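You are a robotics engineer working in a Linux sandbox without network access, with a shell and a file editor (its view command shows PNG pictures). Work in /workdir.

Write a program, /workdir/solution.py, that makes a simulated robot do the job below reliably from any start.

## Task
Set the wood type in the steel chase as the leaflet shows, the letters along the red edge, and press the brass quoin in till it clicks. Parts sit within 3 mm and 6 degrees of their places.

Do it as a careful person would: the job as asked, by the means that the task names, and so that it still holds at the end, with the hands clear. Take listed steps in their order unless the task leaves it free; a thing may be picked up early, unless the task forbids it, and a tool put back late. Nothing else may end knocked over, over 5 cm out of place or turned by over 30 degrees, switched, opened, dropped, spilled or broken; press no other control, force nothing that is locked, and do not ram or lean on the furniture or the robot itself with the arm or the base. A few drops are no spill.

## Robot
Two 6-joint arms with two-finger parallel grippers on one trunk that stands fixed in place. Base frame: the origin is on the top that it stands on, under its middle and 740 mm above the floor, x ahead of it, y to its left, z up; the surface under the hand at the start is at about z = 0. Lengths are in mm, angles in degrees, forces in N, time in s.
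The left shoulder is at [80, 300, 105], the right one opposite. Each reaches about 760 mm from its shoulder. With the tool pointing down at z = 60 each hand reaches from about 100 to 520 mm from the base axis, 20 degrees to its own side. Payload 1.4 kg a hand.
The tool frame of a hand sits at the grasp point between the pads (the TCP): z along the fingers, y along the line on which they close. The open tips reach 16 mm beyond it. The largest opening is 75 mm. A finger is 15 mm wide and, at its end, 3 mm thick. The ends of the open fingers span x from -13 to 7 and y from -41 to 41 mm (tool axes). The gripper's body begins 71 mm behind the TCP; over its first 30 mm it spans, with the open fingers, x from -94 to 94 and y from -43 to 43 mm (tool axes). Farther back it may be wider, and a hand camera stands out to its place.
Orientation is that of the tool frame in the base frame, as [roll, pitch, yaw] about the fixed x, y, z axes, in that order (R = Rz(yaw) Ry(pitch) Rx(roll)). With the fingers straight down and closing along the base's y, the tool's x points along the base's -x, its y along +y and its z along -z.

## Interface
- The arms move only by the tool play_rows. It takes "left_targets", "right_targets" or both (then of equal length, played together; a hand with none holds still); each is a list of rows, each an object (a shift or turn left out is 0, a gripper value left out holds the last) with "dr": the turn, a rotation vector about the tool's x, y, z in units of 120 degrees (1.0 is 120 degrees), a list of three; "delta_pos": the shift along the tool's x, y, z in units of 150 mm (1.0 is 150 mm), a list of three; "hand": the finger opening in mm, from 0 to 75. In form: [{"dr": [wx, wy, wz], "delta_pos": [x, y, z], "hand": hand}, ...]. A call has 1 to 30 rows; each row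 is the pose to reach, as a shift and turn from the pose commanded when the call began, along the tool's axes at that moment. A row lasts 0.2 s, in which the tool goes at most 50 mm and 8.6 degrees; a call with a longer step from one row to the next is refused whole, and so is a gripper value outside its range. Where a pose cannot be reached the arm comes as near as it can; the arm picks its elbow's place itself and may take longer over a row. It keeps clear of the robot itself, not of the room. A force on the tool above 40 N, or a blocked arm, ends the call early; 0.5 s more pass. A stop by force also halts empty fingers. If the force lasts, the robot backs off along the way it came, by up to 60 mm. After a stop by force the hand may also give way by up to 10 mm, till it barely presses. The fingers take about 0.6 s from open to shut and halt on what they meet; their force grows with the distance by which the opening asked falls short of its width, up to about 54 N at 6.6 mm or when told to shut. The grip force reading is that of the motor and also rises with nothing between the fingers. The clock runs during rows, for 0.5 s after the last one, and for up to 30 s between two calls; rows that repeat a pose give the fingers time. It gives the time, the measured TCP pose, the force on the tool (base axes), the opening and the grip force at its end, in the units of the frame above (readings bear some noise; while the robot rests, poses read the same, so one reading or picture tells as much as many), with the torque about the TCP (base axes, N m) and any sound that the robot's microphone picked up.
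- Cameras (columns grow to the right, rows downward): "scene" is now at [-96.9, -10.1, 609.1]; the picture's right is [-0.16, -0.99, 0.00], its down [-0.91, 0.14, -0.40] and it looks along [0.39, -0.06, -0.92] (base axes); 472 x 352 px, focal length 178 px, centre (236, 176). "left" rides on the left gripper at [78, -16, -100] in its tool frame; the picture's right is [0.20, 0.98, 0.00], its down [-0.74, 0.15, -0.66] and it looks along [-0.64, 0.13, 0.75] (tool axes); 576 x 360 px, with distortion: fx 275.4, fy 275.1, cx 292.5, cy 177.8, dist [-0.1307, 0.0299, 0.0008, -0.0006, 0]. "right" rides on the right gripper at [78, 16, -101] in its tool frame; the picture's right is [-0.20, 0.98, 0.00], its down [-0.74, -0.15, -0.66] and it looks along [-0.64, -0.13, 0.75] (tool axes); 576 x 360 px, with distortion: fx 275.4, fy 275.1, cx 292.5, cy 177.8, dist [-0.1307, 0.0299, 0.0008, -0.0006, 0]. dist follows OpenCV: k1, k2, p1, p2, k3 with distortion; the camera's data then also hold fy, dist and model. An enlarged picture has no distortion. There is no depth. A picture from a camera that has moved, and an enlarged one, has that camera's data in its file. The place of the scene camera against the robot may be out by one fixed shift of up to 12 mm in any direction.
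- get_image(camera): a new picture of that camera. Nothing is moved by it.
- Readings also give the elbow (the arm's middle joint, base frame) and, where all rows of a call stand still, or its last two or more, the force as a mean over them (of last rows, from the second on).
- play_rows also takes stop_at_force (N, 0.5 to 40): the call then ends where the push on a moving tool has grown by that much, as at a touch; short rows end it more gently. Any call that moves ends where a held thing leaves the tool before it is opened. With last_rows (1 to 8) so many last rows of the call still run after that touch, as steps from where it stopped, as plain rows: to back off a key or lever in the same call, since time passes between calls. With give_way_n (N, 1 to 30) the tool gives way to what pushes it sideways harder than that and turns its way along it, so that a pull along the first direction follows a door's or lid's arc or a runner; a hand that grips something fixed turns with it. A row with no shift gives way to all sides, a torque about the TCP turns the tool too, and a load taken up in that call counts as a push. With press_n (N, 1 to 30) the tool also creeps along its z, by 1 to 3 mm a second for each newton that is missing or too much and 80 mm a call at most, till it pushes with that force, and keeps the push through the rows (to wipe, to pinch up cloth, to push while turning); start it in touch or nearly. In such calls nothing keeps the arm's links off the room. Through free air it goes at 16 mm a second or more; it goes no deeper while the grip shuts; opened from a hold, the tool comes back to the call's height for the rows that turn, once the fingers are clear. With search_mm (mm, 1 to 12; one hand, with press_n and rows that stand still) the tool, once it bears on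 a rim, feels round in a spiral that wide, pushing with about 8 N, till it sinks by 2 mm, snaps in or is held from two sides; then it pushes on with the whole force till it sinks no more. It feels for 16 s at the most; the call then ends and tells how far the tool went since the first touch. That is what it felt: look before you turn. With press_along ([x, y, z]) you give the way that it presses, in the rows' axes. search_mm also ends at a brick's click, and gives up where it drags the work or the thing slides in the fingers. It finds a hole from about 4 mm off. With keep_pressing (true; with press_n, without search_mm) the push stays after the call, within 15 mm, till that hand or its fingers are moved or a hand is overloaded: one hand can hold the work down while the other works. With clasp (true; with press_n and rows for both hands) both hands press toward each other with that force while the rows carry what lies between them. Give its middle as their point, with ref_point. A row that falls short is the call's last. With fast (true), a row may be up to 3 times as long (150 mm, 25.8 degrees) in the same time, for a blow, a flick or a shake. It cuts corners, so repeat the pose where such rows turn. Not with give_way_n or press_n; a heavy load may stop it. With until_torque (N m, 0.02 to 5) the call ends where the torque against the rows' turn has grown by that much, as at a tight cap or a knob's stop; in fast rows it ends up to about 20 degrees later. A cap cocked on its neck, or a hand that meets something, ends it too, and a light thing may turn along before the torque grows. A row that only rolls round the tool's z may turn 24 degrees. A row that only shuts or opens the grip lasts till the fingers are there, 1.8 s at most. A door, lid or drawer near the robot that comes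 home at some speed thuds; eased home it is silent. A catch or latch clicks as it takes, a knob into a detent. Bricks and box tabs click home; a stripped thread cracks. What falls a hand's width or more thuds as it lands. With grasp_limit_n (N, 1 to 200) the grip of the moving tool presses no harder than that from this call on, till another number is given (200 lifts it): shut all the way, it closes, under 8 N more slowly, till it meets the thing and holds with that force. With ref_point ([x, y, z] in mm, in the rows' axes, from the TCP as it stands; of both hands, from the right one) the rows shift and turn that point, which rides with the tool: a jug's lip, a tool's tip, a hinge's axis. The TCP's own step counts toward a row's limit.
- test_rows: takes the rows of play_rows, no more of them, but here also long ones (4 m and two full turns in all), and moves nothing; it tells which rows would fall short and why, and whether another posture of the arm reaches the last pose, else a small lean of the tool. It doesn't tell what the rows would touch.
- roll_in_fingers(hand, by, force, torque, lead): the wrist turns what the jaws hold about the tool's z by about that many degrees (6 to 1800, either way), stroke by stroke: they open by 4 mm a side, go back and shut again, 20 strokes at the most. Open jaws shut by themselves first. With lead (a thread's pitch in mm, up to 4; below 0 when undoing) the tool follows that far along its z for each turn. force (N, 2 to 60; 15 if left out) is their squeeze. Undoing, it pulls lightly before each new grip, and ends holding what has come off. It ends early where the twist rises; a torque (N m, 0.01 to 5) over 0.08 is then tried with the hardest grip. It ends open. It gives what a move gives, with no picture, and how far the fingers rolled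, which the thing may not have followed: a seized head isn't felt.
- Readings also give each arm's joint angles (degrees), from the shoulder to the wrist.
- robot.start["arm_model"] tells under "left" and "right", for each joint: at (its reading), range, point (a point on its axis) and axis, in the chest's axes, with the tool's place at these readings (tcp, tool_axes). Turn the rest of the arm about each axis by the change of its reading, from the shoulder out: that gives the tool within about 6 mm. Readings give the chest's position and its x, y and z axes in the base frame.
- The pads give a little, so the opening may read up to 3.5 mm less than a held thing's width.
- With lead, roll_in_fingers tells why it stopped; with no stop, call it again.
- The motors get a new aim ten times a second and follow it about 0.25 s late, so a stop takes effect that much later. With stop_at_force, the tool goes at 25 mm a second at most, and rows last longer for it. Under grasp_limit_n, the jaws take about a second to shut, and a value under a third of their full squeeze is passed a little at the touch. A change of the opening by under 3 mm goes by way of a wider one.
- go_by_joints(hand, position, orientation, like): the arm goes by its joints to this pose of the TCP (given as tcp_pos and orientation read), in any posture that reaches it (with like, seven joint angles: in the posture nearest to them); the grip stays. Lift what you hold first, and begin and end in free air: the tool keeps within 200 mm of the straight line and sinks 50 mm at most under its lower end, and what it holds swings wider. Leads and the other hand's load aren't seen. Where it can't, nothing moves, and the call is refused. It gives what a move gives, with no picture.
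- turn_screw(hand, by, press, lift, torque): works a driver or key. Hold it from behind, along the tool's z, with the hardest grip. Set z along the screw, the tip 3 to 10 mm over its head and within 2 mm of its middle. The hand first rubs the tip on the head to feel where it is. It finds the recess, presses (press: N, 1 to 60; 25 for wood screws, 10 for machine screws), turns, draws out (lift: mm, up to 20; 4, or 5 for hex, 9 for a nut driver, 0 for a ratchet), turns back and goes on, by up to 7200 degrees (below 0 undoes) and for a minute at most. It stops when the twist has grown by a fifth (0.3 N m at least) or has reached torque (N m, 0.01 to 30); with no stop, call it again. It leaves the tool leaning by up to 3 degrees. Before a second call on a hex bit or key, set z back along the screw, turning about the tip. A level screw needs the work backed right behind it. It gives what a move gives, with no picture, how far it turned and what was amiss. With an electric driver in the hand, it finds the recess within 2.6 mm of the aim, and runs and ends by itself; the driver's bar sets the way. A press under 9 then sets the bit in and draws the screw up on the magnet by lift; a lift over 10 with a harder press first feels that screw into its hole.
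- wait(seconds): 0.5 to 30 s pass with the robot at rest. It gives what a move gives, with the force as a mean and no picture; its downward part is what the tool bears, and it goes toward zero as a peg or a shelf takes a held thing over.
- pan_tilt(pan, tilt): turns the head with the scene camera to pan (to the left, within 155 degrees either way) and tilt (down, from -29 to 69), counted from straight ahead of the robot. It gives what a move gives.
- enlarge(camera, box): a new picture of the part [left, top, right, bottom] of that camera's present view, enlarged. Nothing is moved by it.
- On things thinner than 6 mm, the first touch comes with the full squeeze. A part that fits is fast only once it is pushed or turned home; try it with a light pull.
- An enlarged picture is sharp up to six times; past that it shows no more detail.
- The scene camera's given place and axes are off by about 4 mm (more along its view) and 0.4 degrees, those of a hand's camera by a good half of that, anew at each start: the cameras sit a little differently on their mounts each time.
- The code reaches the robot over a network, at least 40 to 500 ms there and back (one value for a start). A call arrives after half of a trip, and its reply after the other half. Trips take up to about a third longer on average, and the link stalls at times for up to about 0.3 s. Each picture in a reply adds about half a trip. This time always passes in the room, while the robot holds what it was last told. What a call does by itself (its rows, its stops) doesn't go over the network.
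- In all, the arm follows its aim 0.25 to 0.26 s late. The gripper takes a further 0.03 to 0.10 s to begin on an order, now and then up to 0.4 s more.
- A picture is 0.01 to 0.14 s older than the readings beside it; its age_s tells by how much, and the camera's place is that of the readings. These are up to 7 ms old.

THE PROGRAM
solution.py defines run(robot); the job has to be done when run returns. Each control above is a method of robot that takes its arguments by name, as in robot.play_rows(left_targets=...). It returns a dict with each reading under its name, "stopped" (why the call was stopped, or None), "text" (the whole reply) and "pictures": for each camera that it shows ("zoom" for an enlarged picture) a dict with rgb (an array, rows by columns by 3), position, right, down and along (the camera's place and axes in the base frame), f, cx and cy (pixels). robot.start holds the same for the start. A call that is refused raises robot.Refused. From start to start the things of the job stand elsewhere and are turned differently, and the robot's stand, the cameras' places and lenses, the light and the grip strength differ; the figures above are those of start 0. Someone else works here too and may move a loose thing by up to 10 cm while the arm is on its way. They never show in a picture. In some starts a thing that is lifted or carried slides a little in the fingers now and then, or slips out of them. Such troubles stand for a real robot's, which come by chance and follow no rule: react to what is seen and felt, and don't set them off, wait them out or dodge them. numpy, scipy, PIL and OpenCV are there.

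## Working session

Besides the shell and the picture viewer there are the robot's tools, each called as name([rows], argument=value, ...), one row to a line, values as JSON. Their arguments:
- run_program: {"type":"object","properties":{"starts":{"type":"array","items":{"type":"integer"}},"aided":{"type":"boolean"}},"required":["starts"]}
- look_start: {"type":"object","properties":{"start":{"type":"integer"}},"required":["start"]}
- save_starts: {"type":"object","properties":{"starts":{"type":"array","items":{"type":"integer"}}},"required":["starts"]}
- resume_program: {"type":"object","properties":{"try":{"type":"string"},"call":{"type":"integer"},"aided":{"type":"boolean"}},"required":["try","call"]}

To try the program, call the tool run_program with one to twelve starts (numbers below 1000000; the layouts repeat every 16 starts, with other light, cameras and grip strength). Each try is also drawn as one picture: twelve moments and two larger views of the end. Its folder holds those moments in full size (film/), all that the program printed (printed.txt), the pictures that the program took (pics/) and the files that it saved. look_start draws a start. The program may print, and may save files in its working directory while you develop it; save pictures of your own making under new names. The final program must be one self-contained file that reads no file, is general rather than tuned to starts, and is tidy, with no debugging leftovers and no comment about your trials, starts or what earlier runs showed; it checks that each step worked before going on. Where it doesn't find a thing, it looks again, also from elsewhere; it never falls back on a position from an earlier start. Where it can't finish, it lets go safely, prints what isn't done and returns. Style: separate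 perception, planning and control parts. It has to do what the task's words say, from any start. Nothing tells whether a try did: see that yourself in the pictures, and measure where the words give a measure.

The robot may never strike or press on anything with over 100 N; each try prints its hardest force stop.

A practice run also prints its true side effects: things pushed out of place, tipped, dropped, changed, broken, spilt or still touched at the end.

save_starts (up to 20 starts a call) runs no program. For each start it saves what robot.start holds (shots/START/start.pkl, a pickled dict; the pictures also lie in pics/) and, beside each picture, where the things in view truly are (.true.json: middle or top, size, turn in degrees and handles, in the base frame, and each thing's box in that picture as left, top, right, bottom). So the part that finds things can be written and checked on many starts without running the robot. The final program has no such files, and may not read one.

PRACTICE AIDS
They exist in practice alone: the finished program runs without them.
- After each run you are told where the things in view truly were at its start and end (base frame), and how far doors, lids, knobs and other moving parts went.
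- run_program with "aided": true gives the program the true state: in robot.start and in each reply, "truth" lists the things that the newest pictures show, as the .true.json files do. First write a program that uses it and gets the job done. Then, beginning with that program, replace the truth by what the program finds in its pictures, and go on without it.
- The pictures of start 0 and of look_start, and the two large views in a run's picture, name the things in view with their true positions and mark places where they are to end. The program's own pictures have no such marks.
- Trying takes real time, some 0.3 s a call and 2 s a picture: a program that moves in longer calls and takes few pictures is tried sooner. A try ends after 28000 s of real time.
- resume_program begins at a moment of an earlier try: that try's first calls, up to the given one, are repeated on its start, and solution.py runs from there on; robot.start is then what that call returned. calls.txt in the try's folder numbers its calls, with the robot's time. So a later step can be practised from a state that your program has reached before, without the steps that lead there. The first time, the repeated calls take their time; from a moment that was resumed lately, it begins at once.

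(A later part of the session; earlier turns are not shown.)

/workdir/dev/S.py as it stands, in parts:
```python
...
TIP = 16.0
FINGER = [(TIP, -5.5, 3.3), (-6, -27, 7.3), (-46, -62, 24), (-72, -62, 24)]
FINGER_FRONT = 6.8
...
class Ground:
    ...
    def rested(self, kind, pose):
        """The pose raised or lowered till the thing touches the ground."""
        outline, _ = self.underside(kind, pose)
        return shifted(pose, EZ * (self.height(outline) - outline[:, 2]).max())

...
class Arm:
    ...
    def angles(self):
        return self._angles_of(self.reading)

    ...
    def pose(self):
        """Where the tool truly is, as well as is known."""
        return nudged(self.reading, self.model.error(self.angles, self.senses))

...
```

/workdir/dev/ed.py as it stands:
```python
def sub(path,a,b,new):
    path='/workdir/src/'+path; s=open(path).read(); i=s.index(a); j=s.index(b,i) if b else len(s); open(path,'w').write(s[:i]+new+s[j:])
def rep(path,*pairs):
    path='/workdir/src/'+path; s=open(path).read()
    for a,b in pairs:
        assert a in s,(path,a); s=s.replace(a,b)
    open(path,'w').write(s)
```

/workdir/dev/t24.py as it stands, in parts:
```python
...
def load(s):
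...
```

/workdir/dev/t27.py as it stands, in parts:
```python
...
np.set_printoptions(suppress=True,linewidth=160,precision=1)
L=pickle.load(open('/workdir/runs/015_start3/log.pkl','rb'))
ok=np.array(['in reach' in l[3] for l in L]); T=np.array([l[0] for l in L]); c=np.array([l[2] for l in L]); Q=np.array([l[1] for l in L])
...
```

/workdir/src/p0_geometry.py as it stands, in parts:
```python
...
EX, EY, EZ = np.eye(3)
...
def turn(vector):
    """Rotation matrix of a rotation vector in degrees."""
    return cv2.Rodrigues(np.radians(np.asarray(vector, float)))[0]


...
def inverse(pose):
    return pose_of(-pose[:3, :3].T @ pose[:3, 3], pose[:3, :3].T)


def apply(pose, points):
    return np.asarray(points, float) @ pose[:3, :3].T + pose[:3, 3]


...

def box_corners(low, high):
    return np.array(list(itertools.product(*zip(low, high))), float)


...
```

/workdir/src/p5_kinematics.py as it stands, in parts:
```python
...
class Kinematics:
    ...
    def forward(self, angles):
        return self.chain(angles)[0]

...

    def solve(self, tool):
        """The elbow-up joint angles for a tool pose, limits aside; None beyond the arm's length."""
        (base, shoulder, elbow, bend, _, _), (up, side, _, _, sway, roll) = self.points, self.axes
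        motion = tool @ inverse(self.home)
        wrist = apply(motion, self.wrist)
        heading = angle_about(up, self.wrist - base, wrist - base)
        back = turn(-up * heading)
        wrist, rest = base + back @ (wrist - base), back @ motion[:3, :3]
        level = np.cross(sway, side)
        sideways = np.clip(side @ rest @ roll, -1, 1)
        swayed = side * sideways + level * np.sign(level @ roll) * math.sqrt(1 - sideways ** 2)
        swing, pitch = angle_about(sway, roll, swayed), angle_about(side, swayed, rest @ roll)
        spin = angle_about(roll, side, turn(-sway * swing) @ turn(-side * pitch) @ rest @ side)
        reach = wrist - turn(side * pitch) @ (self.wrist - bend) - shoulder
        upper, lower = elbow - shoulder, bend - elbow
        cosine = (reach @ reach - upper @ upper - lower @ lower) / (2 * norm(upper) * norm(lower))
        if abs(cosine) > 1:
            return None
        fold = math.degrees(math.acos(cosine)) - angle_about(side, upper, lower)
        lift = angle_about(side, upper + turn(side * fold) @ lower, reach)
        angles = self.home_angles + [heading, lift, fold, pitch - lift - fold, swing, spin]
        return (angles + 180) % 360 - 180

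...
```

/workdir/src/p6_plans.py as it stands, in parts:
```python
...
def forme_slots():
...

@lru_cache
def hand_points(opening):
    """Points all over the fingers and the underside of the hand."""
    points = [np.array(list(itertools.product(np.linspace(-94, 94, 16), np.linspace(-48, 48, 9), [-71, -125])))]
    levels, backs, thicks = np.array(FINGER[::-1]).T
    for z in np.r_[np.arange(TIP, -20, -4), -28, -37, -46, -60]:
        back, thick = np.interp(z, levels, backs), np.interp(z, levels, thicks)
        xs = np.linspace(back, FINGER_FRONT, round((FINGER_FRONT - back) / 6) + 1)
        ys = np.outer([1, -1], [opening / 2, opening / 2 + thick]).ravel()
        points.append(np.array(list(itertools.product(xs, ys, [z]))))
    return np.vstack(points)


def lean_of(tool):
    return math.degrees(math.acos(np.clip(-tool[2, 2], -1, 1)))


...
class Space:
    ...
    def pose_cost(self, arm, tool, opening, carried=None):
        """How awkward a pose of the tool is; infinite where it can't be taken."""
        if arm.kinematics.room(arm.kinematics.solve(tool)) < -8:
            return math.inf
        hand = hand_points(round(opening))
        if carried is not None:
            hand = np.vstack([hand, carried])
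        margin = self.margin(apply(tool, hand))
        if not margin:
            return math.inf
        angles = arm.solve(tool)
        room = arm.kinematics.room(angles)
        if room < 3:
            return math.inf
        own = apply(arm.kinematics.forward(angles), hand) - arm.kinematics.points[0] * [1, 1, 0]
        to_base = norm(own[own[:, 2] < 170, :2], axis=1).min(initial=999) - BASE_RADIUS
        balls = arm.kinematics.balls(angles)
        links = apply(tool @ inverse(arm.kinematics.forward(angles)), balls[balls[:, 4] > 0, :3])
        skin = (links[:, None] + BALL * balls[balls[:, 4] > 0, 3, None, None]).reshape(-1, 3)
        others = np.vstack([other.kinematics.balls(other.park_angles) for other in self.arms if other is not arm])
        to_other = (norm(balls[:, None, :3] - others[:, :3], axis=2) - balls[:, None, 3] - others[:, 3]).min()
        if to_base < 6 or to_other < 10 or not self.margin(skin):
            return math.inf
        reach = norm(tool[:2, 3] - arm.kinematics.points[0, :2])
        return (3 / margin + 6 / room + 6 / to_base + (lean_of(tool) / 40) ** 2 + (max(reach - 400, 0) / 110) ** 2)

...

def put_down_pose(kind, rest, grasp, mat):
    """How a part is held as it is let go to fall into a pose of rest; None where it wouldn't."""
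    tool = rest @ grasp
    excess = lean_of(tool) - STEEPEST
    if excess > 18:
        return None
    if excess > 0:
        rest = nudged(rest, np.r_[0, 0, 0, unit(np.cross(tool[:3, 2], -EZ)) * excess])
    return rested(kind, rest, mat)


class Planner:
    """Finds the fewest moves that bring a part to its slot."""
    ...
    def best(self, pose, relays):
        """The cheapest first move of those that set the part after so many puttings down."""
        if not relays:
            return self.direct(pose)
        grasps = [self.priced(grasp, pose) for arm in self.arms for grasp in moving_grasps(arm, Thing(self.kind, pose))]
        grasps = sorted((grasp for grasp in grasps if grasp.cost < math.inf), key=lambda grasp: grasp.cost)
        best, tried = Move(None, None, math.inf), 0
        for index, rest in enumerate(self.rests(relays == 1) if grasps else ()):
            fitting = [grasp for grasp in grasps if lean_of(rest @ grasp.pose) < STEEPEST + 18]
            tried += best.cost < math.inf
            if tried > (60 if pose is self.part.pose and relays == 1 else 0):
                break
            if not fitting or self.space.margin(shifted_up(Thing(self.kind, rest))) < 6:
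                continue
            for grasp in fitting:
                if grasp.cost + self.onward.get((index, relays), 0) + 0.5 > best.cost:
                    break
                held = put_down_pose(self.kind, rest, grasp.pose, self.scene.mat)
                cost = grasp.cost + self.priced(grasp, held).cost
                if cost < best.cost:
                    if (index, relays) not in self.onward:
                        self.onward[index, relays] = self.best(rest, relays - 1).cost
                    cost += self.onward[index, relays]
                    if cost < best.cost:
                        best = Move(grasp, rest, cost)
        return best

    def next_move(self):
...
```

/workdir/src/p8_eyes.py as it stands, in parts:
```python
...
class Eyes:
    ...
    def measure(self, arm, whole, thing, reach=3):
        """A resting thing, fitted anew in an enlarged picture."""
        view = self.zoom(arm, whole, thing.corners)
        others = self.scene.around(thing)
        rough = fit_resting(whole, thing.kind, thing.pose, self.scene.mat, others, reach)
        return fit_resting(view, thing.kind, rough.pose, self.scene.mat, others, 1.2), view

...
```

```bash
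cd /workdir; cat src/p9_job.py; cat dev/dbg.py dev/truth.py dev/ed.py dev/build.py; cat dev/t13.py dev/t23.py
```

```text
# ======================================================================================
# Control: the job
# ======================================================================================

def upright(heading):
    """The tool's axes with the fingers down and its x at that heading."""
    return turn(EZ * heading) @ np.diag([1.0, -1, -1])


class Job:
    def __init__(self, robot, scene):
        self.robot, self.scene = robot, scene
        self.arms = [Arm(robot, side) for side in ("left", "right")]
        self.eyes = Eyes(scene)
        self.active = None
        for arm, side in zip(self.arms, (1, -1)):
            arm.sync()
            heading = 30 * side * (side * scene.mat.pose[1, 3] > 50)
            position = arm.kinematics.points[0] * [1, 1, 0] + turn(EZ * heading) @ [190, 0, 135]
            arm.park_angles = arm.kinematics.solve(pose_of(position, upright(180 + heading)))
            arm.run_joints(arm.kinematics.sweep(arm.angles, arm.park_angles))

    def go(self, arm, target, opening=None, without=None):
        """Takes a free way to a pose, after parking the other arm."""
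        if self.active not in (None, arm):
            self.park()
        self.active = arm
        carried = apply(arm.held.pose, arm.held.kind.edges.points[::3]) if arm.held else None
        space = Space(self.scene, self.arms, without)
        arm.run_joints(space.route(arm, target, arm.opening if opening is None else opening, carried), opening=opening)

    def park(self):
        if self.active:
            self.go(self.active, self.active.pose_at(self.active.park_angles))
            self.active = None

    def calibrate(self, arm):
        scene = self.scene
        cells = apply(scene.mat.pose, np.array(list(itertools.product(range(-100, 101, 20), range(-340, 341, 20), [0]))))
        base = arm.kinematics.points[0]
        free = np.min([thing.distance(cells) for thing in scene.things], 0)
        merit = np.minimum(np.minimum(free, scene.mat.inset(cells)), 90) - 0.2 * np.abs(norm((cells - base)[:, :2], axis=1) - 320) - 0.1 * norm(cells - scene.chase.middle, axis=1)
        for spot in cells[np.argsort(-merit)][:60:12]:
            way = unit((spot - base) * [1, 1, 0])
            self.go(arm, pose_of(spot - 40 * way + 85 * EZ, upright(180 + angle_about(EZ, EX, way))), 75)
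            if self.eyes.find_fingers(arm):
                self.eyes.look(arm)
                return
        raise Trouble("no fingers")

    def pick(self, part, grasp):
        arm = grasp.arm
        self.go(arm, hover_over(part.pose @ grasp.pose), grasp.opening)
        seen, view = self.eyes.measure(arm, self.eyes.look(arm), part)
        trace('part', part.kind.name, round(seen.score, 2), step_between(part.pose, seen.pose).round(1), pic=(view, [seen]))
        part.pose = seen.pose
        tool = part.pose @ grasp.pose
        arm.settle(backed(tool, 14), 1.0)
        arm.settle(tool, 0.5, pace=6)
        trace('grasp', step_between(tool, arm.pose).round(1))
        arm.held = Thing(part.kind, inverse(arm.pose) @ part.pose)
        arm.held.pose[1, 3] = inverse(grasp.pose)[1, 3]
        arm.grip(0)
        trace('gripped', arm.opening, arm.reply[arm.side + '_gripper_force'], arm.force)
        self.scene.loose.remove(part)
        lowest = part.corners[:, 2].min()
        arm.glide(shifted(tool, EZ * (CARRY - lowest)))
        self.eyes.measure_held(arm)

    def hover(self, tool):
        return shifted(backed(tool, HOVER / 2), EZ * HOVER / 2)

    def tool_for(self, arm, pose):
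        return pose @ inverse(arm.held.pose)

    def put_down(self, arm, rest, opening):
        kind = arm.held.kind
        held = put_down_pose(kind, rest, inverse(arm.held.pose), self.scene.mat)
        tool = self.tool_for(arm, held)
        self.go(arm, shifted(tool, EZ * (CARRY - MAT_TOP)))
        self.eyes.look(arm)
        arm.settle(shifted(tool, EZ * 4), 1.2)
        arm.glide(shifted(tool, -EZ * 1.5), pace=3, free=False)
        arm.glide(tool, free=False)
        arm.grip(opening)
        arm.held = None
        part = Thing(kind, rest)
        self.scene.loose.append(part)
        arm.glide(backed(tool, 12), hover_over(tool))
        seen, view = self.eyes.measure(arm, self.eyes.look(arm), part)
        trace('put', part.kind.name, round(seen.score, 2), step_between(part.pose, seen.pose).round(1), pic=(view, [seen]))
        part.pose = seen.pose
        return part

    def see_chase(self, arm):
        view = self.eyes.look(arm)
        chase = self.scene.chase
        seen = fit(view, CHASE, chase.pose, [3, 3, 0.01, 0.01, 0.01, 3], 2, self.scene.around(chase))
        trace('chase', round(seen.score, 2), step_between(chase.pose, seen.pose).round(2), pic=(view, [seen]))
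        chase.pose = seen.pose
        return view

    def set_part(self, arm, slot):
        kind, scene = slot.kind, self.scene
        gap = 2.5 if slot.row == 0 else 0.5 if kind is QUOIN else 8.5

        def at(right, near, up, tilt=0.0):
            pose = slot.pose @ pose_of([right, -near, up])
            if tilt:
                pivot = pose_of(-EX * kind.width / 2)
                pose = pose @ pivot @ pose_of(rotation=turn(-EY * tilt)) @ inverse(pivot)
            return self.tool_for(arm, scene.chase.pose @ pose)

        if kind.reversible and (arm.held.pose[0, 0] > 0) != (arm.side == "right"):
            arm.held.pose = arm.held.pose @ pose_of(rotation=turn(EZ * 180))
        self.go(arm, at(2.5, gap, CARRY - MAT_TOP))
        self.see_chase(arm)
        self.eyes.measure_held(arm)
        if kind.is_block:
            arm.settle(at(2.5, gap, 26), 0.5)
            level = 13 if slot.ends_row else 6
            arm.settle(at(2.5, gap, level), 0.8, pace=5)
            push = -2 if slot.row == 0 else gap
            arm.glide(at(-2, min(gap, 1) if slot.row == 0 else gap, level), at(-1.5, push, level), at(-1, push, -1.5), pace=2, free=False)
        else:
            arm.settle(at(4, gap, 22, 5), 0.5)
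            arm.settle(at(4, gap, 4.5, 5), 0.8, pace=5)
            end = 8 if kind is QUOIN else -1.5
            arm.glide(at(-1.5, gap, 4.5, 5), at(-1, gap, 4.5, 2.5), at(-1, gap, 4.5), at(-0.5, gap, min(end, 4.5)), pace=2, free=False)
        there = inverse(slot.pose) @ inverse(scene.chase.pose) @ arm.pose @ arm.held.pose
        trace('down', step_between(np.eye(4), there).round(1), arm.force, arm.reply['text'][-150:] if 'ound' in arm.reply['text'] else '')
        tool = arm.pose
        arm.glide(tool, free=False)
        arm.grip(kind.depth + 7)
        arm.held = None
        part = Thing(kind, scene.chase.pose @ slot.pose @ there)
        scene.placed.append(part)
        arm.glide(shifted(tool, EZ * 40), pace=20)
        self.check(arm, part, slot)
        if kind is QUOIN:
            self.press(arm, part, slot)
        elif slot.row:
            self.push_home(arm, part, slot)
            self.check(arm, part, slot)

    def check(self, arm, part, slot):
        whole = self.see_chase(arm)
        view = self.eyes.zoom(arm, whole, part.corners)
        others = self.scene.around(part)
        seen = fit(view, part.kind, part.pose, [4, 4, 2, 2, 2, 5], 2, others)
        part.pose = seen.pose
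        trace('check', part.kind.name, round(seen.score, 2), step_between(slot.pose, inverse(self.scene.chase.pose) @ part.pose).round(1), pic=(view, [seen]))

    def push_home(self, arm, part, slot):
        chase, kind = self.scene.chase.pose, part.kind
        facing = 1 if arm.side == "right" else -1
        rotation = turn(EX * 18) @ tool_axes(-EY * facing, -EZ)
        finger = np.array([0, facing * 37.5, TIP])
        now = apply(inverse(chase), part.pose[:3, 3])

        def at(y, z):
            return chase @ pose_of([now[0] + 3 * facing, y, z] - rotation @ finger, rotation)

        behind = now[1] - kind.depth / 2 - (2.5 if slot.row == 3 else 4)
        home = slot.pose[1, 3] - kind.depth / 2
        arm.glide(at(behind, 36), opening=75)
        self.eyes.look(arm)
        arm.settle(at(behind, 27), 0.6)
        arm.settle(at(behind, 7.5), 1.0, pace=5)
        arm.glide(at(home + 1.5, 7.5), pace=2, free=False)
        trace('pushed', step_between(at(home, 7.5), arm.pose).round(1), arm.force)
        arm.glide(at(home - 2.5, 7.5), at(home - 2.5, 27), shifted(at(home - 2.5, 27), EZ * 25), pace=6, free=False)
        part.pose = chase @ slot.pose

    def press(self, arm, part, slot):
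        chase = self.scene.chase.pose
        facing = 1 if arm.side == "right" else -1

        def at(z):
            return chase @ pose_of([0, slot.pose[1, 3], z + TIP], tool_axes(-EY * facing, -EZ))

        arm.glide(at(48), opening=0)
        arm.settle(at(35), 0.6)
        for z in (29, 26, 22, 18, 14, 10, 5, 0, -6, -12, -20):
            arm.glide(at(z), pace=2, free=False)
            trace('press', z, step_between(at(0), arm.pose).round(1), arm.force, [k for k in arm.reply if 'sound' in k], 'click' in arm.reply['text'])
            if 'click' in arm.reply['text']:
                trace(arm.reply['text'])
                break
        arm.glide(at(30), at(60), free=False)
        arm.grip(75)
        self.check(arm, part, slot)

    def fill(self, slot):
        part = next(part for part in self.scene.loose if part.kind is slot.kind)
        while True:
            move = Planner(self.scene, self.arms, part, slot).next_move()
            trace('== move', part.kind.name, move.grasp.arm.side, move.rest is None, round(move.cost, 1))
            self.pick(part, move.grasp)
            if move.rest is None:
                return self.set_part(move.grasp.arm, slot)
            part = self.put_down(move.grasp.arm, move.rest, move.grasp.opening)
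import S, cv2, numpy as np, os, time, pickle
np.set_printoptions(suppress=True,linewidth=200,precision=2)
N=[0]; R=[None]
def overlay(view,things):
    im=np.clip(view.rgb[...,::-1],0,255).astype(np.uint8).copy(); im[~view.clear]=(im[~view.clear]*[.8,.8,1]).astype(np.uint8)
    for th in things:
        for p in view.project(S.edges_in(view,th.kind,th.pose).points):
            if abs(p).max()<5000: cv2.circle(im,tuple(np.round(p).astype(int).tolist()),1,(0,255,0),-1)
    return im
def trace(*a,pic=None):
    tag=''
    if pic:
        N[0]+=1; os.makedirs('dbg',exist_ok=True); tag=f'#{N[0]}'
        cv2.imwrite(f'dbg/{N[0]:03d}.jpg',overlay(*pic))
        v=pic[0]; w=object.__new__(S.View); w.__dict__={k:x for k,x in v.__dict__.items() if k not in('colours','tones','raw_tones','blue')}; w.rgb=np.clip(v.rgb,0,255).astype(np.uint8)
        pickle.dump((a,w,[(t.kind.name,t.pose) for t in pic[1]]),open(f'dbg/{N[0]:03d}.pkl','wb'))
    with open('trace.txt','a') as f: print(f'[{R[0].n}]' if R[0] else '',*a,tag,file=f)
class Count:
    def __init__(s,r): s.r=r; s.n=0; s.start=r.start; s.Refused=r.Refused; R[0]=s
    def __getattr__(s,k):
        f=getattr(s.r,k)
        def g(**a):
            s.n+=1; r=f(**a); s.last=r; return r
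        return g
S.trace=trace
from S import *
import S as M_
def things(r):
    T=r['truth']; return T['things'] if isinstance(T,dict) else T
def kind_of(t):
    n=t['name']
    for k in KINDS:
        if (len(k.name)==1 and f' {k.name.lower()} ' in n) or (len(k.name)>1 and k.name in n): return k
def true_scene(T):
    b=[t for t in T if 'board' in t['name']][0]; sc=Scene(Mat(pose_of([315,b['centre'][1],6])))
    for t in T:
        k=CHASE if 'chase' in t['name'] else kind_of(t)
        if not k: continue
        R=turn(EZ*t['yaw']); c=np.array(t['centre'],float)
        if t['tilt']>2:
            o=sc.mat.borders_near(c,80)
            if o: R=turn(np.cross(EZ,o[0])*t['tilt'])@R
        th=Thing(k,pose_of(c-R@EZ*k.height/2,R),1)
        if k is CHASE: sc.chase=th
        else: th.pose=Ground(sc.mat).settled(k,th.pose)[0]; sc.loose.append(th)
    return sc
def sub(path,a,b,new):
    path='/workdir/src/'+path; s=open(path).read(); i=s.index(a); j=s.index(b,i) if b else len(s); open(path,'w').write(s[:i]+new+s[j:])
def rep(path,*pairs):
    path='/workdir/src/'+path; s=open(path).read()
    for a,b in pairs:
        assert a in s,(path,a); s=s.replace(a,b)
    open(path,'w').write(s)
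import glob,sys,re
def source():
    return '\n\n\n'.join(open(f).read().strip('\n') for f in ['/workdir/src/head.py']+sorted(glob.glob('/workdir/src/p*.py')))+'\n'
if __name__=='__main__':
    s=source(); open('/workdir/dev/S.py','w').write(s+'\ndef trace(*a,**k): pass\nKINDS=list(dict.fromkeys(PARTS))\n')
    if len(sys.argv)>1: open('/workdir/solution.py','w').write(re.sub(r'(?m)^ *trace\(.*\n','',s))
import sys,pickle,time; sys.path.insert(0,'/workdir/dev')
from S import *; from mont import mont
np.set_printoptions(suppress=True,linewidth=160,precision=2)

def fix(v):
    v.clear=np.pad(np.ones(v.size[::-1]-4,bool),2); return v
D={}
for s in (0,1,4,6,7,8,9,10,13,15):
    L,st=pickle.load(open(f'/workdir/runs/010_start{s}/log.pkl','rb')); t0=time.time()
    KK={h:Kinematics(st['arm_model'][h],pose_of(st['chest position'])) for h in ('left','right')}
    truth={}
    for l in [st]+L:
        T=l['truth']; T=T['things'] if isinstance(T,dict) else T
        for t in T: truth[tuple(t['centre'])]=t
    for k,l in enumerate(L):
        for v in [l['full']]+l['tiles']:
            fix(v)
            for h in KK:
                for a,e,r in KK[h].bones(l["q"][h]): v.hide(np.vstack([a+BALL*r,e+BALL*r]))
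        g=l["full"].pose.copy(); match_exposure(l["tiles"],l["full"])

        if k==0:
            mat,cam=find_mat(l['full'],l['tiles'])
            b=[t for t in truth.values() if 'board' in t['name']][0]
            print(s,mat.pose[:3,3]-b['centre'],turn_vector(mat.pose[:3,:3])[2].round(2),step_between(g,cam),round(time.time()-t0,1))
        for v in l['tiles']: v.pose=cam
        y=mat.pose[1,3]; top=top_view(l['tiles'],(0,y-470),(500,y+470),20,1.5)
        D[s,k]=(top,mat,list(truth.values()),pose_of([b['centre'][0],b['centre'][1],6]))
pickle.dump(D,open('/workdir/dev/maps.pkl','wb'))
ims=[]
for key in ((0,0),(7,1),(9,0),(13,1)):
    top=D[key][0]; im=np.clip(top.rgb[...,::-1],0,255).astype(np.uint8); im[~top.clear]=im[~top.clear]*[.6,.6,1]; ims.append(im)
mont(ims,2,'/workdir/pics/a.png',.66)
import pickle,json,glob,time,sys
from truth import *
from xl import down
np.set_printoptions(suppress=True,linewidth=160,precision=1)
class R: pass
for s in map(int,sys.argv[1:]):
    r=R(); r.start=pickle.load(open(f'/workdir/shots/{s}/start.pkl','rb')); T={}
    for f in glob.glob(f'/workdir/shots/{s}/pics/*.true.json'):
        t=json.load(open(f)); t=t['things'] if isinstance(t,dict) else t
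        for x in t: T[tuple(x['centre'])]=x
    sc=true_scene(list(T.values())); A=[Arm(r,h) for h in ('left','right')]; y0=sc.mat.pose[1,3]
    for a,sg in zip(A,(1,-1)):
        H=sg*30*(sg*y0>50); a.park_angles=a.solve(pose_of([60+190*np.cos(np.radians(H)),sg*300+190*np.sin(np.radians(H)),170],down(180+H)))
    out=[]; t0=time.time()
    for slot in forme_slots():
        P=[p for p in sc.loose if p.kind is slot.kind]
        if not P: out.append(slot.kind.name+':unseen'); continue
        p=P[0]; txt=slot.kind.name+':'
        for _ in range(4):
            try: m=Planner(sc,A,p,slot).next_move()
            except Trouble as e: txt+=f'FAIL{p.middle}'; break
            txt+=f"{m.grasp.arm.side[0].upper()}{lean_of(p.pose@m.grasp.pose):.0f}({m.cost:.1f})"
            if m.rest is None: break
            p.pose=m.rest
        sc.loose.remove(p); out.append(txt)
    print(s,y0,f'{time.time()-t0:.0f}s',' '.join(out))
```

View /workdir/start0/pics/000_scene.png

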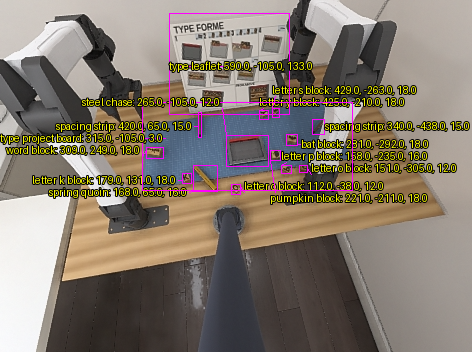

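```bash
cd /workdir; cat dev/t24.py dev/t26.py; ls shots runs dev; cat solution.py | head -80
```

```text
import pickle,json,glob,time,sys
from truth import *
np.set_printoptions(suppress=True,linewidth=160,precision=1)
class R: pass
def load(s):
    r=R(); r.start=pickle.load(open(f'/workdir/shots/{s}/start.pkl','rb')); T={}
    for f in glob.glob(f'/workdir/shots/{s}/pics/*.true.json'):
        t=json.load(open(f)); t=t['things'] if isinstance(t,dict) else t
        for x in t: T[tuple(x['centre'])]=x
    sc=true_scene(list(T.values())); A=[Arm(r,h) for h in ('left','right')]; y0=sc.mat.pose[1,3]
    for a,sg in zip(A,(1,-1)):
        H=sg*30*(sg*y0>50); a.park_angles=a.kinematics.solve(pose_of([60+190*np.cos(np.radians(H)),sg*300+190*np.sin(np.radians(H)),135],upright(180+H)))
    return sc,A
if __name__=='__main__':
    sc,A=load(3); sp=Space(sc,A); a=A[0]
    print(a.park_angles,a.kinematics.room(a.park_angles),sp.pose_cost(a,a.pose_at(a.park_angles),75))
    print(a.kinematics.points)
    for r in (170,190,210):
        for z in (110,130,150,170): print(r,z,a.kinematics.solve(pose_of([60+r,300,z],upright(180))))
from t24 import *
for s,xy in ((0,(151,-305)),(6,(157,-297)),(13,(31,152))):
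    sc,A=load(s); p=min(sc.loose,key=lambda t:norm(t.middle[:2]-xy)); sp=Space(sc,A,p); print(s,p.kind.name,p.middle,turn_vector(p.pose[:3,:3]))
    for arm in A:
        for g in moving_grasps(arm,p):
            tool=p.pose@g.pose; q=arm.solve(tool)
            if arm.kinematics.room(q)<-3: continue
            hand=hand_points(round(g.width+8)); own=apply(arm.kinematics.forward(q),hand)-arm.kinematics.points[0]*[1,1,0]
            b=arm.kinematics.balls(q); o=[a for a in A if a is not arm][0]; ob=o.kinematics.balls(o.park_angles)
            print('  ',arm.side,'q',q.round(),'room',round(arm.kinematics.room(q)),'lean',round(lean_of(tool)),'margin',sp.margin(apply(tool,hand)),'base',round(norm(own[own[:,2]<170,:2],axis=1).min()-48),'other',round((norm(b[:,None,:3]-ob[:,:3],axis=2)-b[:,None,3]-ob[:,3]).min()))
dev:
S.py
__pycache__
build.py
cal.pkl
cal2.pkl
dbg.py
dev_montage.py
ed.py
exp_survey.py
g0.py
glyph.pkl
glyph.py
glyphs.txt
kin.py
maps.pkl
meas.pkl
meas.py
mkglyph.py
mont.py
plot.py
t1.py
t10.py
t11.py
t12.py
t13.py
t14.py
t15.py
t16.py
t17.py
t18.py
t19.py
t2.py
t20.py
t21.py
t22.py
t23.py
t24.py
t25.py
t26.py
t27.py
t28.py
t3.py
t4.py
t5.py
t6.py
t7.py
t8.py
t9.py
truth.py
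xl.py

runs:
002_start1
003_start0
004_start2
005_start2
006_start3
006_start4
006_start6
007_start15
008_start3
009_start0
009_start3
010_start0
010_start1
010_start10
010_start13
010_start15
010_start4
010_start6
010_start7
010_start8
010_start9
011_start19
011_start21
011_start3
011_start5
012_start3
013_start3
014_start3
015_start3

shots:
0
1
10
11
12
13
14
15
2
3
4
5
6
7
8
9
import sys,pickle
sys.path.insert(0,'/workdir/dev')
from S import *
def run(robot):
    a=Arm(robot,'right'); a.sync(); a.travel(pose_of([280,-300,90],upright(180))); rng=np.random.default_rng(0); L=[]
    while len(L)<420:
        r,H,z=rng.uniform(60,190),rng.uniform(-15,15),rng.uniform(20,70); d=rng.uniform(0,360); lean=rng.uniform(0,38)
        T=pose_of([60+r*np.cos(np.radians(H)),-300+r*np.sin(np.radians(H)),z],turn(lean*np.array([np.cos(np.radians(d)),np.sin(np.radians(d)),0]))@upright(rng.uniform(0,360)))
        q=a.kinematics.solve(T)
        if a.kinematics.room(q)<4: continue
        own=apply(T,hand_points(40))-[60,-300,0]; c=norm(own[own[:,2]<170,:2],axis=1).min()
        if not 15<c<85: continue
        res=robot.test_rows(**a._rows([T],40)); L.append((T,q,c,res['text']))
    pickle.dump(L,open('log.pkl','wb'))
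    import collections,re
    for k,n in collections.Counter(re.sub(r'[-\d.]+','N',l[3])[:330] for l in L).most_common(8): print(n,k)
```

```bash
cd /workdir; cat > dev/t30.py <<'E'
from t24 import *
import re,collections
L=pickle.load(open('/workdir/runs/015_start3/log.pkl','rb'))
for k,n in collections.Counter(re.sub(r'[-\d.]+','N',l[3])[:200] for l in L).most_common(5): print(n,k)
bad=np.array(['itself' in l[3] or 'short' in l[3] and 'None' not in l[3][:0] for l in L]); print(bad.mean())
print([l[3] for l in L[:3]])
E
python3 dev/t30.py
```

```text
180 every row is in reach
150 right hand would fall short: row N (row N: the arm would meet the robot's body; short by N mm and N degrees; no clear posture reaches the last pose from here; it does with the tool turned by [N, N, N]
90 right hand would fall short: row N (row N: the arm would meet the robot's body; short by N mm and N degrees; no clear posture reaches the last pose from here)
0.5714285714285714
['every row is in reach', 'every row is in reach', 'every row is in reach']
```

```bash
cd /workdir; python3 - <<'E'
import sys; sys.path.insert(0,'dev')
from ed import *
sub('p6_plans.py','@lru_cache\ndef hand_points','def lean_of','''@lru_cache
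def hand_points(opening):
    """Points all over the fingers, the hand's body and its camera."""
    points = [raster(np.linspace(-96, 8, 9), np.linspace(-40, 40, 7), [-74, -100, -125]),
              raster(np.linspace(22, 94, 7), np.linspace(-30, 30, 5), [-84, -118])]
    levels, backs, thicks = np.array(FINGER[::-1]).T
    for z in np.r_[np.arange(TIP, -20, -4), -28, -37, -46, -60]:
        back, thick = np.interp(z, levels, backs), np.interp(z, levels, thicks)
        xs = np.linspace(back, FINGER_FRONT, round((FINGER_FRONT - back) / 6) + 1)
        points.append(raster(xs, np.outer([1, -1], [opening / 2, opening / 2 + thick]).ravel(), [z]))
    return np.vstack(points)


''')
rep('p0_geometry.py',('''def box_corners(low, high):
    return np.array(list(itertools.product(*zip(low, high))), float)''','''def raster(*ticks):
    return np.array(list(itertools.product(*ticks)), float)


def box_corners(low, high):
    return raster(*zip(low, high))'''))
rep('p5_kinematics.py',('''    def solve(self, tool):''','''    def base_gap(self, angles, points):
        """How far points of the hand keep from the arm's own foot and shoulder."""
        points = points - self.points[0] * [1, 1, 0]
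        shoulder = turn(EZ * angles[0]) @ [12, 0, self.points[1, 2]]
        to_foot = norm(np.maximum(np.c_[norm(points[:, :2], axis=1) - 38, points[:, 2] - 62], 0), axis=1)
        return min(to_foot.min(), norm(points - shoulder, axis=1).min() - 60)

    def solve(self, tool):'''))
rep('p6_plans.py',('''        own = apply(arm.kinematics.forward(angles), hand) - arm.kinematics.points[0] * [1, 1, 0]
        to_base = norm(own[own[:, 2] < 170, :2], axis=1).min(initial=999) - BASE_RADIUS
''','''        to_base = arm.kinematics.base_gap(angles, apply(arm.kinematics.forward(angles), hand))
'''),('to_base < 6','to_base < 1'),('6 / to_base','12 / (to_base + 3)'),
('def put_down_pose(kind, rest, grasp, mat):','def put_down_pose(kind, rest, grasp, ground):'),('rested(kind, rest, mat)','ground.rested(kind, rest)'),('grasp.pose, self.scene.mat)','grasp.pose, self.scene.ground)'))
rep('p8_eyes.py',('self.scene.mat, others','self.scene.ground, others'))
rep('p9_job.py',('inverse(arm.held.pose), self.scene.mat','inverse(arm.held.pose), self.scene.ground'))
E
python3 dev/build.py; cat > dev/t30.py <<'E'
from t24 import *
L=pickle.load(open('/workdir/runs/015_start3/log.pkl','rb'))
bad=np.array(['short' in l[3] for l in L])
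sc,A=load(3); k=A[1].kinematics
g=np.array([k.base_gap(l[1],apply(l[0],hand_points(40))) for l in L])
for lo in range(-20,40,4):
    m=(g>=lo)&(g<lo+4); print(lo,m.sum(),bad[m].sum())
E
python3 dev/t30.py
cat > dev/t23.py <<'E'
from t24 import *
for s in map(int,sys.argv[1:]):
    sc,A=load(s); out=[]; t0=time.time()
    for slot in forme_slots():
        P=[p for p in sc.loose if p.kind is slot.kind]
        if not P: out.append(slot.kind.name+':unseen'); continue
        p=P[0]; txt=slot.kind.name+':'
        for _ in range(4):
            try: m=Planner(sc,A,p,slot).next_move()
            except Trouble as e: txt+=f'FAIL{p.middle}'; break
            txt+=f"{m.grasp.arm.side[0].upper()}{lean_of(p.pose@m.grasp.pose):.0f}({m.cost:.1f})"
            if m.rest is None: break
            p.pose=m.rest
        sc.loose.remove(p); out.append(txt)
    print(s,sc.mat.pose[1,3],f'{time.time()-t0:.0f}s',' '.join(out),flush=True)
E
(python3 dev/t23.py 0 1 2 3 4 5 6 7 > /tmp/a.txt 2>&1 &  python3 dev/t23.py 8 9 10 11 12 13 14 15 > /tmp/b.txt 2>&1; wait); cat /tmp/a.txt /tmp/b.txt
```

```text
-20 28 23
-16 30 24
-12 26 22
-8 24 15
-4 31 18
0 26 14
4 22 13
8 33 7
12 18 4
16 20 0
20 16 0
24 10 0
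28 13 0
32 8 0
36 4 0
0 -105.0 7s Y:R0(6.0)R0(1.6) K:L0(6.1)R0(1.7) O:FAIL[ 151. -305.   10.] O:R0(6.1)R0(1.7) P:L30(9.7)R0(1.7) S:R20(6.4)R0(1.6) strip:L20(6.7)R0(1.8) bat:R0(1.6) word:L0(6.2)R0(1.8) pumpkin:R0(6.1)R0(1.6) strip:R0(1.6) quoin:R0(1.7)
1 -205.0 2s Y:R0(1.6) K:R17(2.1) O:R0(1.6) O:R0(1.6) P:R0(1.6) S:R0(6.1)R0(1.6) strip:R0(2.2) bat:R0(1.7) word:L0(6.2)R0(1.6) pumpkin:R0(1.8) strip:R0(1.7) quoin:R11(1.8)
2 -5.0 5s Y:R0(6.8)R0(2.4) K:L0(1.8) O:L17(2.7) O:L0(2.3) P:L0(6.6)L0(2.2) S:R0(2.0) strip:L0(1.7) bat:L0(6.3)L0(1.6) word:R20(7.2)R0(1.7) pumpkin:R20(6.6)R0(1.6) strip:R34(9.0)R0(1.6) quoin:L0(1.8)
3 -5.0 3s Y:R0(6.8)R0(2.3) K:L0(6.3)L0(1.7) O:R0(1.8) O:L0(2.1) P:L15(3.1) S:R0(1.7) strip:L0(1.8) bat:R0(1.9) word:L0(1.7) pumpkin:R9(6.2)R0(1.6) strip:R7(2.8) quoin:L0(3.7)
4 95.0 4s Y:L0(2.4) K:R20(7.2)L0(1.7) O:L13(1.8) O:unseen P:L0(2.0) S:L0(6.3)L0(1.7) strip:L0(1.6) bat:R0(6.2)L0(1.8) word:L20(6.4)L0(1.6) pumpkin:R0(6.8)L0(1.7) strip:L0(1.6) quoin:L0(1.6)
5 -5.0 2s Y:R0(2.5) K:L0(6.2)L0(1.7) O:R0(2.0) O:L0(3.3) P:L14(2.9) S:R0(6.0)R0(1.6) strip:L0(1.7) bat:R0(1.9) word:L20(6.6)L0(1.8) pumpkin:R0(2.1) strip:R0(3.1) quoin:L0(1.9)
6 -105.0 4s Y:unseen K:L0(6.0)R0(1.6) O:R20(6.9)R0(1.7) O:unseen P:R0(6.0)R0(1.6) S:R0(1.8) strip:R0(2.8) bat:R0(6.0)R0(1.6) word:L9(6.1)R0(1.7) pumpkin:FAIL[ 157.4 -297.    14.5] strip:R0(1.6) quoin:L20(8.7)R0(2.4)
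7 195.0 4s Y:R0(6.2)L0(1.6) K:L0(6.0)L0(1.6) O:L0(1.8) O:L0(1.6) P:unseen S:R0(6.5)L0(1.6) strip:L0(3.0) bat:L20(6.7)L0(1.6) word:L0(1.6) pumpkin:L0(1.6) strip:R0(6.3)L0(1.6) quoin:L0(1.7)
8 195.0 5s Y:L0(1.6) K:L0(5.9)L0(1.6) O:R20(7.0)L0(1.6) O:L0(3.2) P:L0(6.0)L0(1.5) S:unseen strip:L0(1.7) bat:L10(6.1)L0(1.7) word:L0(1.7) pumpkin:L20(7.1)L0(1.6) strip:R0(6.1)L0(1.7) quoin:L0(1.7)
9 -55.0 3s Y:unseen K:L0(2.1) O:R0(6.2)R0(1.7) O:L0(6.5)R0(2.0) P:L0(6.3)R0(1.9) S:R38(19.8)L38(9.6)R0(2.0) strip:L0(2.2) bat:R0(1.7) word:L10(3.0) pumpkin:R0(1.6) strip:R0(1.8) quoin:L4(2.8)
10 -205.0 4s Y:R0(1.6) K:L38(8.1)R0(1.6) O:R0(1.6) O:R0(1.9) P:L0(6.0)R0(1.6) S:R0(6.1)R0(1.6) strip:L20(6.4)R0(1.6) bat:R0(6.0)R0(1.6) word:R0(1.8) pumpkin:unseen strip:R0(1.7) quoin:L0(6.2)R0(1.8)
11 -105.0 5s Y:R0(6.1)R0(1.6) K:R0(1.6) O:R0(4.5) O:R0(1.8) P:L0(6.0)R0(1.6) S:unseen strip:L0(6.0)R0(1.6) bat:R0(2.1) word:L0(6.0)R0(1.6) pumpkin:R0(1.6) strip:R0(1.6) quoin:L0(7.5)R0(2.1)
12 -105.0 7s Y:R0(6.1)R0(1.7) K:R0(6.6)R0(1.6) O:L20(6.9)R0(1.6) O:R0(2.5) P:L0(6.0)R0(1.6) S:R0(1.7) strip:L20(7.1)R0(1.6) bat:R0(6.2)R0(1.6) word:L0(6.0)R0(1.6) pumpkin:R0(6.0)R0(1.6) strip:R0(1.6) quoin:R20(7.8)R0(1.6)
13 -5.0 6s Y:L0(6.0)L0(1.6) K:L0(6.1)L0(1.7) O:R0(2.1) O:L0(2.0) P:L0(6.7)L0(2.3) S:R0(6.3)R0(1.6) strip:FAIL[ 31. 152.   9.] bat:L0(7.0)L0(1.6) word:L20(6.6)L0(1.7) pumpkin:R0(1.8) strip:R0(1.7) quoin:L0(1.7)
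14 -205.0 3s Y:R0(2.1) K:R13(7.8)R0(1.5) O:R20(6.4)R0(1.6) O:R0(1.6) P:R0(6.0)R0(1.6) S:R0(1.6) strip:R0(2.5) bat:R0(1.6) word:R0(1.7) pumpkin:R0(1.7) strip:R0(1.6) quoin:L4(6.2)R0(1.8)
15 -5.0 2s Y:R0(2.8) K:L19(3.9) O:L0(2.0) O:L0(2.1) P:L0(2.4) S:R20(7.2)R0(1.7) strip:L0(1.7) bat:R0(2.2) word:L38(9.5)L0(1.7) pumpkin:R0(2.8) strip:R0(1.7) quoin:L0(1.7)
```

```bash
cd /workdir; cat > dev/t30.py <<'E'
from t24 import *
L=pickle.load(open('/workdir/runs/015_start3/log.pkl','rb'))
bad=np.array(['short' in l[3] for l in L])
sc,A=load(3); k=A[1].kinematics
hp=hand_points(40); fingers=hp[hp[:,2]>-62]
body=raster(np.linspace(-100,-6,9),np.linspace(-31,31,5),[-79,-100,-125])
cam=np.array([78,16,-101])+18*BALL
def gaps(P,R=68):
    out=[]
    for T,q,_,_ in L:
        p=apply(T,P)-k.points[0]*[1,1,0]; sh=turn(EZ*q[0])@[12,0,105]
        out.append((norm(np.maximum(np.c_[norm(p[:,:2],axis=1)-40,p[:,2]-62],0),axis=1).min(),norm(p-sh,axis=1).min()-R))
    return np.array(out)
G=np.hstack([gaps(fingers),gaps(body),gaps(cam)])
def show(g):
    print(' '.join(f'{lo}:{bad[m].sum()}/{m.sum()}' for lo in range(-20,30,4) for m in [(g>=lo)&(g<lo+4)]))
show(G.min(1))
for j in range(6):
    m=np.delete(G,j,1).min(1)>6; g=np.where(m,G[:,j],999); print(j); show(g)
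E
python3 dev/t30.py
```

```text
-20:27/29 -16:21/23 -12:24/29 -8:18/24 -4:12/26 0:8/32 4:5/29 8:1/21 12:0/11 16:0/18 20:0/12 24:0/9 28:0/5
0
-20:0/0 -16:0/0 -12:0/0 -8:0/0 -4:0/0 0:0/0 4:0/0 8:0/0 12:0/0 16:0/0 20:0/0 24:0/0 28:0/0
1
-20:2/2 -16:4/4 -12:10/11 -8:15/16 -4:9/12 0:7/17 4:4/16 8:0/10 12:1/7 16:0/8 20:1/10 24:0/5 28:0/5
2
-20:0/0 -16:0/0 -12:0/0 -8:0/0 -4:0/0 0:0/0 4:0/0 8:0/0 12:0/0 16:0/0 20:0/0 24:0/0 28:0/0
3
-20:0/1 -16:0/0 -12:0/0 -8:0/1 -4:0/3 0:1/1 4:2/4 8:0/3 12:0/1 16:0/5 20:0/6 24:0/3 28:0/6
4
-20:0/0 -16:0/0 -12:0/0 -8:0/0 -4:0/0 0:0/0 4:0/0 8:0/0 12:0/0 16:0/0 20:0/0 24:0/0 28:0/0
5
-20:8/9 -16:7/9 -12:7/11 -8:0/4 -4:0/5 0:0/13 4:0/10 8:1/10 12:0/7 16:0/11 20:0/7 24:0/10 28:0/5
```

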